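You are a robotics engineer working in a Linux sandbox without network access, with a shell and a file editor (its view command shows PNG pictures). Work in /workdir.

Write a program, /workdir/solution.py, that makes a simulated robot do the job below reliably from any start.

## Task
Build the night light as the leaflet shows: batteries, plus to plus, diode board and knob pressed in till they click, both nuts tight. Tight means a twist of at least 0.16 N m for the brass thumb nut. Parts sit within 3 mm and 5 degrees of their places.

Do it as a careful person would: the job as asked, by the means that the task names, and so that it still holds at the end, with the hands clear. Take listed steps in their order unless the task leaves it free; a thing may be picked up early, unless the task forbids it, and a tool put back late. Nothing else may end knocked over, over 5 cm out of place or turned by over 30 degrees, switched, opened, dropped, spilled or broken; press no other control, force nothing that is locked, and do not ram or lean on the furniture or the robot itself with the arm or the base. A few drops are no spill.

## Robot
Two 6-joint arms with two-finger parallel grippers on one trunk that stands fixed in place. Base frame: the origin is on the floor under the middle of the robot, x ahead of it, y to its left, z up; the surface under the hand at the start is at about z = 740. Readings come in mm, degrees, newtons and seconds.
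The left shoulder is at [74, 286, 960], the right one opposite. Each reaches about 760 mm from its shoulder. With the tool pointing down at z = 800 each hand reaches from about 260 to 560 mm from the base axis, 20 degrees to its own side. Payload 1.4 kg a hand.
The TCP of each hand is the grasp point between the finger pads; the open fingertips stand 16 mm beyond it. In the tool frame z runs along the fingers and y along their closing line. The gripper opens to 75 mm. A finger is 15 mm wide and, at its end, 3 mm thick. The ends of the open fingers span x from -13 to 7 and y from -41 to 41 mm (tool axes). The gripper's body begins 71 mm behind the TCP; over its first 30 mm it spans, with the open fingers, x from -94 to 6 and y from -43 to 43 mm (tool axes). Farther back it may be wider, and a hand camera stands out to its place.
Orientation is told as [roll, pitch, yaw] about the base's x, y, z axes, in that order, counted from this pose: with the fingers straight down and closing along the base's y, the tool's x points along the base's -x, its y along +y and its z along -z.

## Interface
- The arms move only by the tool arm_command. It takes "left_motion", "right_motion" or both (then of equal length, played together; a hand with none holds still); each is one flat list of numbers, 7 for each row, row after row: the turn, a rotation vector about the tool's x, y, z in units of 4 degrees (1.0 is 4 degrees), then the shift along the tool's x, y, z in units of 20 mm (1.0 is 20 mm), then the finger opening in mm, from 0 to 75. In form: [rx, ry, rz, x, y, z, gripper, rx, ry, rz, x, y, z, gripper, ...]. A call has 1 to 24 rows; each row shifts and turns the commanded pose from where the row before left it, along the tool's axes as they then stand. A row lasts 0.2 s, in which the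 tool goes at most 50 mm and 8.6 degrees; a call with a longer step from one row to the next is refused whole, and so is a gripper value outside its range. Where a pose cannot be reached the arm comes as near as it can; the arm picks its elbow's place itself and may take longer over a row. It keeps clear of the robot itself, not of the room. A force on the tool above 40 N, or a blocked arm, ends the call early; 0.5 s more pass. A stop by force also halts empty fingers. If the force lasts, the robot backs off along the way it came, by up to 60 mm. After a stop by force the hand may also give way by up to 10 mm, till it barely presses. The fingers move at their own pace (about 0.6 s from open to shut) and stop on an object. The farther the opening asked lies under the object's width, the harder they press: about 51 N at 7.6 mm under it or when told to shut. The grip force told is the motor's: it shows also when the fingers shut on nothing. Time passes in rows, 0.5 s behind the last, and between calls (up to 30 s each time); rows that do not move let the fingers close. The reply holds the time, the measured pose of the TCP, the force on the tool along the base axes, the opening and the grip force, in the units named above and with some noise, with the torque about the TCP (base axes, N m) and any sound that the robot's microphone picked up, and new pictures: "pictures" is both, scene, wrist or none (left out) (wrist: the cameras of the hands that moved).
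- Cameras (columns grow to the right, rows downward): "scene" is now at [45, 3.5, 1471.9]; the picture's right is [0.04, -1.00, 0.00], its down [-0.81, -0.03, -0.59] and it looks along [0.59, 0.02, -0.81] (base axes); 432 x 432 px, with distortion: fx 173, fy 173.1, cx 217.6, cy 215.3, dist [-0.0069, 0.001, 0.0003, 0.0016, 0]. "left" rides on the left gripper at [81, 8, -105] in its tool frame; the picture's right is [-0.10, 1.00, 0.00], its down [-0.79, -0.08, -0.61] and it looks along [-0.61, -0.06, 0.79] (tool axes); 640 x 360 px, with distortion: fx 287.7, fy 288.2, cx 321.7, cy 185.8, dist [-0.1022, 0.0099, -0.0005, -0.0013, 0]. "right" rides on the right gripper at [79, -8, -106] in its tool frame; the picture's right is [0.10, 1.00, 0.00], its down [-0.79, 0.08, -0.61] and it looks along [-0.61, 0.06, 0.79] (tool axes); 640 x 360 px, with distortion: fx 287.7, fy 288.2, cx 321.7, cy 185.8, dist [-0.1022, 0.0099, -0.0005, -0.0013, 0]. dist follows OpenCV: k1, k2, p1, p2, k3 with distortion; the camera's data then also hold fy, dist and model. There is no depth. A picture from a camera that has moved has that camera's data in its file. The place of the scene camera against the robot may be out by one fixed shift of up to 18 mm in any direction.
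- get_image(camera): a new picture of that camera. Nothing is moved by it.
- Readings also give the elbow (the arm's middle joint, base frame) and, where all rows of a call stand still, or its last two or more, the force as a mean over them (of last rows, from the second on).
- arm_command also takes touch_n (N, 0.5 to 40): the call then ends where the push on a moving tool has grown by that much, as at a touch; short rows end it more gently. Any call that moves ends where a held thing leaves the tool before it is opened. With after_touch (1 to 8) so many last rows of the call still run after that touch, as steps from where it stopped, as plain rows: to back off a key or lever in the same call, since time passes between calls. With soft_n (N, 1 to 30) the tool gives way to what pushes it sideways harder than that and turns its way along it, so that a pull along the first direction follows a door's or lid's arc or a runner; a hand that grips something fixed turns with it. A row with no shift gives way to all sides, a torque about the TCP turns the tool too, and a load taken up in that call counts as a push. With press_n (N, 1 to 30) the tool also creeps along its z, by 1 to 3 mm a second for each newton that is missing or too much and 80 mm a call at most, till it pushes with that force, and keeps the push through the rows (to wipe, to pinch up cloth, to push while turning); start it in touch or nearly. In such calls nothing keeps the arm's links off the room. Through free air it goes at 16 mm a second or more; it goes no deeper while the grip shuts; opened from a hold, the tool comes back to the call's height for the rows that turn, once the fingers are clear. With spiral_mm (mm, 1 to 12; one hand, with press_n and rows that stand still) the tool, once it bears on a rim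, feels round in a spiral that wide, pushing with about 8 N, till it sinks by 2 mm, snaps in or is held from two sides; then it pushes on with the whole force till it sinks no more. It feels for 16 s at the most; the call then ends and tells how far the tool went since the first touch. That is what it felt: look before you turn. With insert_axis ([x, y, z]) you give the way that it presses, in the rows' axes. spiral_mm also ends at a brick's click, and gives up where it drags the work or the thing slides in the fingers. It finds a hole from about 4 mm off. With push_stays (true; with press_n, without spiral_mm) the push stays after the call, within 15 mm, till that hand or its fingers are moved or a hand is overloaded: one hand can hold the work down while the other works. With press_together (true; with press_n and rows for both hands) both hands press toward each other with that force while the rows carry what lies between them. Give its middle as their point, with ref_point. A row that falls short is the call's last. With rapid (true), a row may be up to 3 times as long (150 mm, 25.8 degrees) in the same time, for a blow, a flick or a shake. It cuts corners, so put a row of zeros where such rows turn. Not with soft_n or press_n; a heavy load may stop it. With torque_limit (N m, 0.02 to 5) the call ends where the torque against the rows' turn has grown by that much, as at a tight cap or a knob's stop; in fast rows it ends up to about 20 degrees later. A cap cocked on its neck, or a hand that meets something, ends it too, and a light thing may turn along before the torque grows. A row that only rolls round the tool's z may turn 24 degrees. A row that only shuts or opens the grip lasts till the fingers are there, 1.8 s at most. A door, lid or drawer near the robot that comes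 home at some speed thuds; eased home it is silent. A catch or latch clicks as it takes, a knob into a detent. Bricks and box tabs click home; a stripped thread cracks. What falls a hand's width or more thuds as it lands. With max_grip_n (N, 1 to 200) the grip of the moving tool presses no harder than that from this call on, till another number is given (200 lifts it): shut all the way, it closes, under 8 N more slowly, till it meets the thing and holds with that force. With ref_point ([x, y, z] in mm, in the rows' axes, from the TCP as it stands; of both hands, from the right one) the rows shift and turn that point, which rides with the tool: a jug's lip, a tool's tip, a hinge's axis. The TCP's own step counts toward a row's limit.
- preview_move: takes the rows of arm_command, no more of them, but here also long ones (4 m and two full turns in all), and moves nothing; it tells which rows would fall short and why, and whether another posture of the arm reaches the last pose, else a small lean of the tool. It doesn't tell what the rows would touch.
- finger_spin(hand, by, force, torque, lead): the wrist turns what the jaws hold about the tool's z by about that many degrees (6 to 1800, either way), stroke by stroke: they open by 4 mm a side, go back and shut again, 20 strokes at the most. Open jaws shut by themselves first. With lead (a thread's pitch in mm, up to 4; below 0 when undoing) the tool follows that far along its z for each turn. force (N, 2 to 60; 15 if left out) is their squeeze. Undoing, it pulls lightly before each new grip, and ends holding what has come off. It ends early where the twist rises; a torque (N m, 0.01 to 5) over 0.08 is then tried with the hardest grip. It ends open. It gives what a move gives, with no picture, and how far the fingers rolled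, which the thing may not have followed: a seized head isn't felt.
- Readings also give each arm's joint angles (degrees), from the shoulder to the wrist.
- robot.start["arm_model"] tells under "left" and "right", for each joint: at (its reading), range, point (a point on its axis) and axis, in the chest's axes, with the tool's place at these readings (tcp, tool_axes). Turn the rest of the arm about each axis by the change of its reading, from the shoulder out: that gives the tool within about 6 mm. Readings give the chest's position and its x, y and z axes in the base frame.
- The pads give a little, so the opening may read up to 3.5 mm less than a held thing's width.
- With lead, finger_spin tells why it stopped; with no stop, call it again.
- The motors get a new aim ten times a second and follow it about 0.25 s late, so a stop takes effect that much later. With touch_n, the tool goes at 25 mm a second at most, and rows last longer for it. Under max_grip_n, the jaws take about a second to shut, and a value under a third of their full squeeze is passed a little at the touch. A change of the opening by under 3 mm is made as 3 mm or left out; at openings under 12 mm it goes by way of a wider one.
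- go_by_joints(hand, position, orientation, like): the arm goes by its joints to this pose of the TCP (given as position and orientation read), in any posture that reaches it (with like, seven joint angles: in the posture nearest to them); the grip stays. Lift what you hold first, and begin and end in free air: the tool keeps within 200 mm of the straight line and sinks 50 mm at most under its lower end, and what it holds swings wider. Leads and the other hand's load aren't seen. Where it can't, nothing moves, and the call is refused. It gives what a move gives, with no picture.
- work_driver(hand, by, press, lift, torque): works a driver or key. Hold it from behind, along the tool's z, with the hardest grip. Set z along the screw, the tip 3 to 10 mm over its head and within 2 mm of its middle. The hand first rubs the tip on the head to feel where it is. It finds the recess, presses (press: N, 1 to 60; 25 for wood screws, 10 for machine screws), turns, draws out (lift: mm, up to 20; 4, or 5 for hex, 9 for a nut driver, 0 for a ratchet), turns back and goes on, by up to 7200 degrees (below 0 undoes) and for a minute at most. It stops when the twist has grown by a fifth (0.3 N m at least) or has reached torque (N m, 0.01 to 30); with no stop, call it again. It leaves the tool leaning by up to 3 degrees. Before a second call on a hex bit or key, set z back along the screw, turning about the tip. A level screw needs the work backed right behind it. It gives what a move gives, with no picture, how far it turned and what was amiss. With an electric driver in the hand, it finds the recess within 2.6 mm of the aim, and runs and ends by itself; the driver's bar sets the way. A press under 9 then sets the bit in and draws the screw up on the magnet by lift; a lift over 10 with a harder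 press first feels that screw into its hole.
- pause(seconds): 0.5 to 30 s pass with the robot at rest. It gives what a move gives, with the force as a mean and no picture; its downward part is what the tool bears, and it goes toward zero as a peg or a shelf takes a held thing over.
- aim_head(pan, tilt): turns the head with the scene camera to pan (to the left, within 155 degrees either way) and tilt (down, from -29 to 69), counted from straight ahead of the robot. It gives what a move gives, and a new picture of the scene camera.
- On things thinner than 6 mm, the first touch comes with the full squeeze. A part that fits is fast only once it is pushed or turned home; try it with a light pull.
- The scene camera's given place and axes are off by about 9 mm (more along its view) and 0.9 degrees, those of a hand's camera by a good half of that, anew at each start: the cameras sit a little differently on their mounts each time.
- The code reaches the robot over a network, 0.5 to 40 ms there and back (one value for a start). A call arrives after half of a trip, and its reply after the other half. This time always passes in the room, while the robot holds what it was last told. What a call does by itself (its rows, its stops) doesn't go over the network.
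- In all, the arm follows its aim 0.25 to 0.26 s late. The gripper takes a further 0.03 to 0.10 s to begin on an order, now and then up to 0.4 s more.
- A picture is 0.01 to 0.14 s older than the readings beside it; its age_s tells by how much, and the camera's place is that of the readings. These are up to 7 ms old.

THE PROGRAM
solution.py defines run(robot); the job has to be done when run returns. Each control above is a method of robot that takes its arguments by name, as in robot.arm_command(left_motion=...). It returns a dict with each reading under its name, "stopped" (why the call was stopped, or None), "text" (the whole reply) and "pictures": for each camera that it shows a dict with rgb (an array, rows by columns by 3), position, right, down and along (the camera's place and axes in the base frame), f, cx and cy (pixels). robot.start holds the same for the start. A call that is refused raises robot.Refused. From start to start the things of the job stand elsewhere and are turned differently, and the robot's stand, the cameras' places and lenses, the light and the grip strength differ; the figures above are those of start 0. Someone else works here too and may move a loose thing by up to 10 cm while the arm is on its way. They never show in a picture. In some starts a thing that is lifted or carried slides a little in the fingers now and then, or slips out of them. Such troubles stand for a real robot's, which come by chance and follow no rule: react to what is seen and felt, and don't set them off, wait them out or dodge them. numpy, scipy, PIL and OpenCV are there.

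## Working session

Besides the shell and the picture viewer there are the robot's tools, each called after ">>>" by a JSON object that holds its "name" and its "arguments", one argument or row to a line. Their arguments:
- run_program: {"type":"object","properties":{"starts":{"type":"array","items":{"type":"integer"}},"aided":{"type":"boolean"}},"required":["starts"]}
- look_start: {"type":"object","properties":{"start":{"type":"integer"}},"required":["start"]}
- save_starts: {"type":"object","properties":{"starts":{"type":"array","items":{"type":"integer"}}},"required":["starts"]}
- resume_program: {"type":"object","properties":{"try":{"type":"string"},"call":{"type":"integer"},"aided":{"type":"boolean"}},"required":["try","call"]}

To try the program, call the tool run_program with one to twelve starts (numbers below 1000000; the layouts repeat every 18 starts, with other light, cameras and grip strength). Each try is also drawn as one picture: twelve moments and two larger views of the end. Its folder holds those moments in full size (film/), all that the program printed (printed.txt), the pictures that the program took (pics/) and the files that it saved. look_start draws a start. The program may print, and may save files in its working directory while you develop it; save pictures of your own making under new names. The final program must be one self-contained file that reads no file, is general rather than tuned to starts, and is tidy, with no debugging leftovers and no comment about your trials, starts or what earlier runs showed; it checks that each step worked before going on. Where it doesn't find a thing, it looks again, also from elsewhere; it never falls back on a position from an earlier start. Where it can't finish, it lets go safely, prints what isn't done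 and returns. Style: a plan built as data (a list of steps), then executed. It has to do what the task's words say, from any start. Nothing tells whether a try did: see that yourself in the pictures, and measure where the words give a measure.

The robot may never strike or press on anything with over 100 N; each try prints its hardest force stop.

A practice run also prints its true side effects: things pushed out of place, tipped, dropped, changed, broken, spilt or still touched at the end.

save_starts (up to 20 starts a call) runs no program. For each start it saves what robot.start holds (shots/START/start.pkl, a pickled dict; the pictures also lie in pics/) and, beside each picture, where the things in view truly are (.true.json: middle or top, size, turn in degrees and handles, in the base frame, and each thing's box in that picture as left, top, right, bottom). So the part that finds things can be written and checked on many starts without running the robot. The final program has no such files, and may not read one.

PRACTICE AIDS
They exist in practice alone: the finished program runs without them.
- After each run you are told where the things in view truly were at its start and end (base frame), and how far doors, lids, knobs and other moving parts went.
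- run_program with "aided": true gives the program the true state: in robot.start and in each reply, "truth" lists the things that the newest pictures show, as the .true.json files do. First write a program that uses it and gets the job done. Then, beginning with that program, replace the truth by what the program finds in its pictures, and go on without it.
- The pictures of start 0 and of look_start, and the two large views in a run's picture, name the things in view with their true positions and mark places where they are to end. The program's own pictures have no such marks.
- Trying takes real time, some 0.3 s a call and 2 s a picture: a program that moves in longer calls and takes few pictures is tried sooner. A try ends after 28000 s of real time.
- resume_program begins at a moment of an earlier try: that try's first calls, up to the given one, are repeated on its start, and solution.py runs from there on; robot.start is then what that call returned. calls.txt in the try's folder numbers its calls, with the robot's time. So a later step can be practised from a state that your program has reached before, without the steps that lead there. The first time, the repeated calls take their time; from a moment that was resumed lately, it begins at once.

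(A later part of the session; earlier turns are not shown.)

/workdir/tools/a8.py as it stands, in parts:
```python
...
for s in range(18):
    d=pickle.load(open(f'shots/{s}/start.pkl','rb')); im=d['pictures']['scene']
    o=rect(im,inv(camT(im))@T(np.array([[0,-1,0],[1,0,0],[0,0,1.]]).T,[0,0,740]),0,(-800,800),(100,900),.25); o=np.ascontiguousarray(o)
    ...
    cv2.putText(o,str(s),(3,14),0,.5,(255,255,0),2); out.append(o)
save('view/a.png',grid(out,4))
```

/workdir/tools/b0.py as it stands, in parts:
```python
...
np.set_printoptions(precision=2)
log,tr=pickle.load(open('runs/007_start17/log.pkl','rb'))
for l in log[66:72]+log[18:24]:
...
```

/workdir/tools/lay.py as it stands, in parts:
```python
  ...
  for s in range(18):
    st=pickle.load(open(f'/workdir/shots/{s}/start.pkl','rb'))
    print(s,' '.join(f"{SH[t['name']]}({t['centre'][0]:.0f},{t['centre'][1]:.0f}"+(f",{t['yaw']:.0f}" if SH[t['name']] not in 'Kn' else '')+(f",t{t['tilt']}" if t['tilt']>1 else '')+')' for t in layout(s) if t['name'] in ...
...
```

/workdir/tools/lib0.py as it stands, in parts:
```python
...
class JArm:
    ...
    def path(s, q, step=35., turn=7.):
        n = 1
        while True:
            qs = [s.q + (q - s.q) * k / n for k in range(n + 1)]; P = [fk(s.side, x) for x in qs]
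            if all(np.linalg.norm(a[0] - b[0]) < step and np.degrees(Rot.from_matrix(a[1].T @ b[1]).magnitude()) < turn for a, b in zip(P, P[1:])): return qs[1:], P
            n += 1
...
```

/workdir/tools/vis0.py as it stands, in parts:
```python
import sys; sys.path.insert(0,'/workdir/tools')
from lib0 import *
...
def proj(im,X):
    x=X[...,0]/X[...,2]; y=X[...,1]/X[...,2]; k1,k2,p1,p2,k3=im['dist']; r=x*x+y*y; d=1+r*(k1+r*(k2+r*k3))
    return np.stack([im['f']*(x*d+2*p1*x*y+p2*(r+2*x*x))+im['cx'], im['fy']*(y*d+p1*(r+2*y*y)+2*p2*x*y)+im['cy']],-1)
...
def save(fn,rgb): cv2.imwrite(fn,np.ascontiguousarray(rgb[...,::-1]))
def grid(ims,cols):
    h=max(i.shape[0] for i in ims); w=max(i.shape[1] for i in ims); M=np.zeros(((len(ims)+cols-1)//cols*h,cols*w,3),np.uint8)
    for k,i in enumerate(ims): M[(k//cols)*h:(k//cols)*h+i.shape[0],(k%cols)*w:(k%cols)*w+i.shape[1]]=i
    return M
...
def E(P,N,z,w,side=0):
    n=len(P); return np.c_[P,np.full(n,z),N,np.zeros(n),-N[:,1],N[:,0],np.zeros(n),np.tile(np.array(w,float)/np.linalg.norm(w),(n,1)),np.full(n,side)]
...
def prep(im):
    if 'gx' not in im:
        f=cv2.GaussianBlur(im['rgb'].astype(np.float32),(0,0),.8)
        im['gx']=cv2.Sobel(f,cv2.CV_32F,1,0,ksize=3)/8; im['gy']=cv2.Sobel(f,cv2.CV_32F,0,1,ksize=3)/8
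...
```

```bash
mkdir -p /workdir/src; cd /workdir; cat > src/m1_geometry.py <<'E'
"""Builds the night light kit with two soft arms and their wrist cameras.

Lengths are in millimetres, angles in degrees, forces in newtons. Poses are 4x4
matrices, twists are [shift, turn]. One Kalman filter holds the errors of both
arms and cameras and the poses of all things; it is fed by fitting edge models
to the pictures. The job itself is the list PLAN at the end of the file.
"""
import itertools

import cv2
import numpy as np

RAD = np.pi / 180
TABLE_Z = 740.0


class Trouble(Exception):
    """A step did not work out."""


# ---------------------------------------------------------------- geometry

def pose(shift=(0, 0, 0), turn=(0, 0, 0)):
    T = np.eye(4)
    T[:3, :3] = cv2.Rodrigues(np.asarray(turn, float) * RAD)[0]
    T[:3, 3] = shift
    return T


def rx(angle):
    return pose(turn=(angle, 0, 0))


def ry(angle):
    return pose(turn=(0, angle, 0))


def rz(angle):
    return pose(turn=(0, 0, angle))


def at(x=0.0, y=0.0, z=0.0, yaw=0.0):
    return pose((x, y, z), (0, 0, yaw))


def from_twist(twist):
    return pose(twist[:3], twist[3:6])


def to_twist(T):
    return np.r_[T[:3, 3], cv2.Rodrigues(np.ascontiguousarray(T[:3, :3]))[0].ravel() / RAD]


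def inverse(T):
    out = np.eye(4)
    out[:3, :3] = T[:3, :3].T
    out[:3, 3] = -T[:3, :3].T @ T[:3, 3]
    return out


def moved(T, points):
    return np.asarray(points, float) @ T[:3, :3].T + T[:3, 3]


def shifted(T, shift):
    out = T.copy()
    out[:3, 3] += shift
    return out


def adjoint(T):
    """Carries a twist from the frame T into the frame that T is given in."""
    out = np.zeros((6, 6))
    out[:3, :3] = out[3:, 3:] = T[:3, :3]
    out[:3, 3:] = RAD * np.cross(T[:3, 3], T[:3, :3].T).T
    return out


def yaw_of(T):
    return np.arctan2(T[1, 0], T[0, 0]) / RAD


def tilt_of(T):
    return np.arccos(np.clip(T[2, 2], -1, 1)) / RAD


def wrapped(angle):
    return (angle + 180) % 360 - 180


def unit(v):
    v = np.asarray(v, float)
    return v / (np.linalg.norm(v, axis=-1, keepdims=True) + 1e-12)


# -------------------------------------------------------------- kinematics

DOWN = ry(180)
WRIST_TO_TCP = np.array([44.0, 0.0, 166.3])
UPPER_ARM, FOREARM, FOREARM_BEND, WRIST_LINK = 264.0, np.hypot(245, 60), np.arctan2(60, 245), 74.0
JOINT_LOW = np.array([-140.0, -22, 20, -86, 10, -116])
JOINT_HIGH = np.array([160.0, 112, 168, 86, 170, 116])
STIFFNESS = np.array([80.0, 80, 80, 10, 10, 10]) * RAD


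def shoulder(sign):
    return np.array([60.0, 300.0 * sign, 960.0])


def read_pose(reply, side):
    roll, pitch, yaw = reply[side + "_orientation"]
    return pose(reply[side + "_position"]) @ rz(yaw) @ ry(pitch) @ rx(roll) @ DOWN


def chain(sign, q):
    """The tool's pose, and a point and the axis of each joint."""
    first = pose(shoulder(sign), (0, 0, -sign * q[0]))
    second = first @ pose((20, 0, 0), (0, q[1], 0))
    third = second @ pose((0, 0, UPPER_ARM), (0, q[2] - 90, 0))
    fourth = third @ pose((245, 0, 60), (0, q[3] - 90, 0))
    fifth = fourth @ pose((0, 0, -WRIST_LINK), (sign * (q[4] - 90), 0, 0))
    sixth = fifth @ rz(sign * q[5])
    points = np.array([T[:3, 3] for T in (first, second, third, fourth, fifth, sixth)])
    axes = np.array([-sign * first[:3, 2], second[:3, 1], third[:3, 1], fourth[:3, 1],
                     sign * fifth[:3, 0], sign * sixth[:3, 2]])
    return sixth @ DOWN @ pose(WRIST_TO_TCP), points, axes


def joints_for(sign, T):
    """Joint angles for tool poses of any leading shape; NaN where out of reach."""
    R = T[..., :3, :3]
    w = T[..., :3, 3] - R @ WRIST_TO_TCP - shoulder(sign)
    swing = np.arctan2(w[..., 1], w[..., 0])
    c, s = np.cos(swing)[..., None], np.sin(swing)[..., None]
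    M = R @ DOWN[:3, :3]
    ahead, across = c * M[..., 0, :] + s * M[..., 1, :], c * M[..., 1, :] - s * M[..., 0, :]
    pitch = np.arctan2(ahead[..., 2], M[..., 2, 2])
    lean = np.arcsin(np.clip(-across[..., 2], -1, 1))
    roll = np.arctan2(across[..., 0], across[..., 1])
    out = np.hypot(w[..., 0], w[..., 1]) + WRIST_LINK * np.sin(pitch) - 20
    up = w[..., 2] + WRIST_LINK * np.cos(pitch)
    cosine = (out ** 2 + up ** 2 - UPPER_ARM ** 2 - FOREARM ** 2) / (2 * UPPER_ARM * FOREARM)
    bend = np.where(abs(cosine) < 1, np.arccos(np.clip(cosine, -1, 1)), np.nan)
    q2 = np.arctan2(out, up) - np.arctan2(FOREARM * np.sin(bend), UPPER_ARM + FOREARM * np.cos(bend))
    q3 = bend + FOREARM_BEND
    return np.stack([-sign * swing, q2, q3, pitch + np.pi - q2 - q3,
                     np.pi / 2 + sign * lean, sign * roll], -1) / RAD


def joint_room(q):
    """Degrees left to the nearest joint limit."""
    return np.nan_to_num(np.minimum(q - JOINT_LOW, JOINT_HIGH - q), nan=-99).min(-1)


def joint_torques(sign, q, point, force, torque=(0, 0, 0)):
    """Joint torques (N m) with which the tool exerts a force at a point, and a torque."""
    _, points, axes = chain(sign, q)
    return (axes * (np.cross(point - points, force) / 1000 + torque)).sum(1)


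def weight_torques(sign, q):
    """Roughly the torques (N m) that the arm's own weight puts on joints 2 to 5."""
    tool, points, axes = chain(sign, q)
    masses = ((1.0, moved(tool, (-44, 0, -110)), 5), (0.8, points[3], 3), (1.2, points[2], 2))
    out = np.zeros(6)
    for mass, centre, last in masses:
        out[:last] += (axes * np.cross(centre - points, (0, 0, -9.8e-3 * mass))).sum(1)[:last]
    return out[1:5]
E
cat > src/m2_shapes.py <<'E'


# ------------------------------------------------------------- edge models
# A shape gives the edges that show from an eye point, one row for each sample:
# position, tangent, outward direction, and the colour in which the inside is
# richer than the outside.

DARK, LIGHT = (-1, -1, -1), (1, 1, 1)
WHITE, WOOD, WALNUT = (0, 0.3, 1), (1, 1, 0.5), (1, 0.2, -0.6)
YELLOW, BLUE, GREEN, ORANGE = (0.6, 0.5, -1), (-1, -0.4, 0.8), (-1, 0.5, -0.6), (0.6, -0.1, -1)


def rounded(half_x, half_y, radius=0.0, centre=(0, 0), step=3.0):
    """Points and outward normals along a rectangle with round corners."""
    points, normals = [], []
    for normal, reach, half in (((1, 0), half_x, half_y), ((0, 1), half_y, half_x),
                                ((-1, 0), half_x, half_y), ((0, -1), half_y, half_x)):
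        normal, along = np.array(normal, float), np.array([-normal[1], normal[0]], float)
        count = int(round(2 * (half - radius) / step))
        for s in (np.arange(count) + 0.5) / max(count, 1) * 2 - 1:
            points.append(normal * reach + along * s * (half - radius))
            normals.append(normal)
        count = max(3, int(round(radius * np.pi / 2 / step))) if radius else 0
        for angle in (np.arange(count) + 0.5) / max(count, 1) * np.pi / 2:
            out = normal * np.cos(angle) + along * np.sin(angle)
            points.append(normal * (reach - radius) + along * (half - radius) + out * radius)
            normals.append(out)
    return np.array(points) + centre, np.array(normals)


def circle(radius, centre=(0, 0), step=2.0):
    return rounded(radius, radius, radius, centre, step)


def polygon(corners, step=3.0):
    """Points and outward normals along an open, counter-clockwise chain of corners."""
    points, normals = [], []
    for a, b in zip(np.array(corners[:-1], float), np.array(corners[1:], float)):
        count = max(1, int(np.linalg.norm(b - a) / step))
        for s in (np.arange(count) + 1) / (count + 1):
            points.append(a + (b - a) * s)
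            normals.append(unit([b[1] - a[1], a[0] - b[0]]))
    return np.array(points), np.array(normals)


def inward(outline):
    return outline[0], -outline[1]


def flat_edges(outline, z, colour):
    points, normals = outline
    zero = np.zeros(len(points))
    return np.c_[points, zero + z, -normals[:, 1], normals[:, 0], zero, normals, zero,
                 np.tile(unit(colour), (len(points), 1))]


def mark(outline, z, colour):
    """An outline that shows whole on a top face."""
    edges = flat_edges(outline, z, colour)
    return lambda eye: edges


def prism(outline, bottom, top, colour):
    """The silhouette of an upright wall of one colour."""
    low, high = flat_edges(outline, bottom, colour), flat_edges(outline, top, colour)

    def seen(eye):
        facing = (unit(eye - high[:, :3]) * high[:, 6:9]).sum(1)
        near, far = (low, high) if eye[2] > (bottom + top) / 2 else (high, low)
        return np.r_[near[facing > 0.06], far[facing < 0]]
    return seen


def rod(start, end, radius, colour, step=2.0):
    """The two side lines of a cylinder."""
    start, end = np.array(start, float), np.array(end, float)
    axis, count = unit(end - start), max(2, int(np.linalg.norm(end - start) / step))
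    spine = start + (end - start) * ((np.arange(count) + 0.5) / count)[:, None]

    def seen(eye):
        toward = eye - start - axis * ((eye - start) @ axis)
        sine = radius / max(np.linalg.norm(toward), radius * 1.01)
        sides = [unit(toward) * sine + np.cross(axis, unit(toward)) * way * np.sqrt(1 - sine ** 2)
                 for way in (1, -1)]
        return np.concatenate([np.c_[spine + out * radius, np.tile(np.r_[axis, out, unit(colour)], (count, 1))]
                               for out in sides])
    return seen


def turned(T, shape):
    """A shape that is given in the frame T."""
    back = inverse(T)

    def seen(eye):
        e = shape(moved(back, eye))
        return np.c_[moved(T, e[:, :3]), e[:, 3:6] @ T[:3, :3].T, e[:, 6:9] @ T[:3, :3].T, e[:, 9:]]
    return seen


def box(x, y, z):
    return np.array([x, y, z], float).T


# The outer front edge and the inner back edge of a finger, from its tip on:
# tool x, distance from the pad's plane, tool z.
FINGER_FRONT = np.array(@FRONT@)
FINGER_BACK = np.array(@BACK@)


def finger_edges(opening):
    rows = []
    for way in (1, -1):
        def place(p):
            return np.array([p[0], way * (p[1] + opening / 2), p[2]])
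        tip = [FINGER_FRONT[0] * (1, 0.35, 1), FINGER_FRONT[0] * (1, 0.65, 1)]
        lines = [(tip, (0, 0, 1), 3), (FINGER_FRONT[0:2], (0, way, 0), 12), (FINGER_FRONT[1:3], (0, way, 0), 16)]
        if opening > 28:
            lines += [(FINGER_BACK[0:2], (0, -way, 0), 12), (FINGER_BACK[1:3], (0, -way, 0), 12)]
        for (a, b), out, count in lines:
            a, b = place(a), place(b)
            rows += [np.r_[a + (b - a) * s, unit(b - a), out, unit(DARK)] for s in np.linspace(0.12, 0.88, count)]
    return np.array(rows)


def finger_corners(opening, way):
    """Corners of the two convex pieces of a finger."""
    inner = FINGER_FRONT * (1, 0, 1)
    root = [(7, 30, -52), (7, 0, -52), (-90, 0, -48), (-90, 25, -48)]
    pieces = (np.r_[FINGER_FRONT[:2], inner[:2], FINGER_BACK[:2]],
              np.r_[FINGER_FRONT[1:], inner[1:], FINGER_BACK[1:], root])
    return [(piece + (0, opening / 2, 0)) * (1, way, 1) for piece in pieces]
E
cat > tools/b1.py <<'E'
# fit the finger geometry and look at the camera errors
import sys,pickle; sys.path.insert(0,'/workdir/tools')
from vis0 import proj,camT,save,grid,rpy,T as mk,prep,least_squares
src=open('src/m1_geometry.py').read()+open('src/m2_shapes.py').read().replace('@FRONT@','[(7,2,16),(7,6,-8),(7,21,-33.)]').replace('@BACK@','[(-3,0,16),(-20,.5,-6),(-50,1,-32.)]')
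exec(src); np.set_printoptions(precision=2,suppress=True,linewidth=200)
log,tr=pickle.load(open('runs/007_start17/log.pkl','rb'))
V=[]
NOM={'left':from_twist([79.5,7.55,-106.6,-28.44,-31.37,91.8]),'right':from_twist([79.5,-7.55,-106.6,-30.56,-27.73,81.12])}
for l in log[60:72]: V.append((l[0],17,l[2][l[0]+'_opening'],l[3]))
for s in range(18):
    st=pickle.load(open(f'shots/{s}/start.pkl','rb'))
    for side in ('left','right'): V.append((side,s,75.,st['pictures'][side]))
keys=sorted({v[:2] for v in V}); x=np.zeros(18+6*len(keys)); F0=FINGER_FRONT.copy(); B0=FINGER_BACK.copy()
def cam(x,v): i=18+6*keys.index(v[:2]); return NOM[v[0]]@from_twist(x[i:i+6])
def setf(x):
    global FINGER_FRONT,FINGER_BACK
    FINGER_FRONT=F0+x[:9].reshape(3,3); FINGER_BACK=B0+x[9:18].reshape(3,3)
for L in (14,10,6,3,2):
    setf(x); M=[]
    for v in V:
        im=v[3]; prep(im); e=finger_edges(v[2]); C=inverse(cam(x,v)); uv=proj(im,moved(C,e[:,:3])); t=proj(im,moved(C,e[:,:3]+e[:,3:6]*.1))-uv; n=unit(np.c_[t[:,1],-t[:,0]]); n*=np.sign((n*(proj(im,moved(C,e[:,:3]+e[:,6:9]*.1))-uv)).sum(1))[:,None]
        ts=np.arange(-L,L+.1,.25); G=(uv[:,None]+n[:,None]*ts[None,:,None]).astype(np.float32)
        s=(cv2.remap(im['gx'],G[...,0],G[...,1],cv2.INTER_CUBIC)*n[:,None,:1]+cv2.remap(im['gy'],G[...,0],G[...,1],cv2.INTER_CUBIC)*n[:,None,1:]).mean(2)
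        k=s.argmax(1); ok=(s.max(1)>8)&(k>0)&(k<len(ts)-1); M.append((ok,uv+n*ts[k][:,None],n))
    sg=np.r_[[.3,3,.3],[1,5,5],[1,5,5],[3,.5,3],[8,3,3],[8,3,3],[3,3,7,.6,.6,.6]*len(keys)]
    def f(x):
        setf(x); E={g:finger_edges(g) for g in {v[2] for v in V}}
        return np.concatenate([((proj(v[3],moved(inverse(cam(x,v)),E[v[2]][m[0],:3]))-m[1][m[0]])*m[2][m[0]]).sum(1) for v,m in zip(V,M)])
    for it in range(2):
        r=f(x); J=np.array([(f(x+e*1e-3)-r)/1e-3 for e in np.eye(len(x))]).T; w=1/(1+(r/(L*.15))**2)/.6**2
        x=x-np.linalg.solve(J.T@(J*w[:,None])+np.diag(1/sg**2),J.T@(w*r)+x/sg**2)
    r=f(x); print(L,len(r),np.percentile(abs(r),[50,90]))
print(FINGER_FRONT.round(1).tolist(),FINGER_BACK.round(1).tolist()); X=x[18:].reshape(-1,6); print(X.mean(0),X.std(0)); print(X[:18].mean(0),X[18:].mean(0))
for k in keys:
    if k[1] in (2,12,17): print(k,X[keys.index(k)])
out=[]
for v in (V[6],V[9],V[20],V[31]):
    o=cv2.resize(v[3]['rgb'][120:300,140:500],None,fx=2,fy=2,interpolation=cv2.INTER_CUBIC)
    for u in proj(v[3],moved(inverse(cam(x,v)),finger_edges(v[2])[:,:3])): cv2.circle(o,(int((u[0]-140+.5)*2),int((u[1]-120+.5)*2)),1,(255,0,0),-1)
    out.append(o)
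save('view/a.png',cv2.resize(grid(out,2),None,fx=.8,fy=.8))
E
time python3 tools/b1.py
```

```text
14 4390 [0.41 3.51]
10 4351 [0.2  2.34]
6 4072 [0.16 1.8 ]
3 4322 [0.09 0.34]
2 4301 [0.05 0.29]
[[6.7, 2.8, 15.8], [7.0, 7.4, -11.4], [8.6, 16.0, -36.5]] [[-3.9, 0.2, 16.6], [-17.7, 0.2, 1.1], [-46.8, 2.0, -32.0]]
[ 0.43 -0.53  0.32  0.07  0.09 -0.08] [2.54 2.51 5.37 0.34 0.26 0.33]
[ 0.75 -0.02 -1.36 -0.01  0.22 -0.13] [ 0.12 -1.04  1.99  0.14 -0.04 -0.04]
('left', 2) [ 0.47 -3.68 -4.77 -0.16 -0.06 -0.13]
('left', 12) [ -0.55  -1.06 -10.83   0.72  -0.03  -0.63]
('left', 17) [-1.2  -0.68  0.3   0.4   0.06  0.45]
('right', 2) [-3.21 -1.82 -2.79  0.1  -0.07 -0.25]
('right', 12) [ 1.51 -3.59 11.55  0.5   0.05  0.69]
('right', 17) [ 3.88 -1.21  8.8   0.05 -0.1   0.47]
real	0m37.129s
user	0m37.554s
sys	0m0.444s
```

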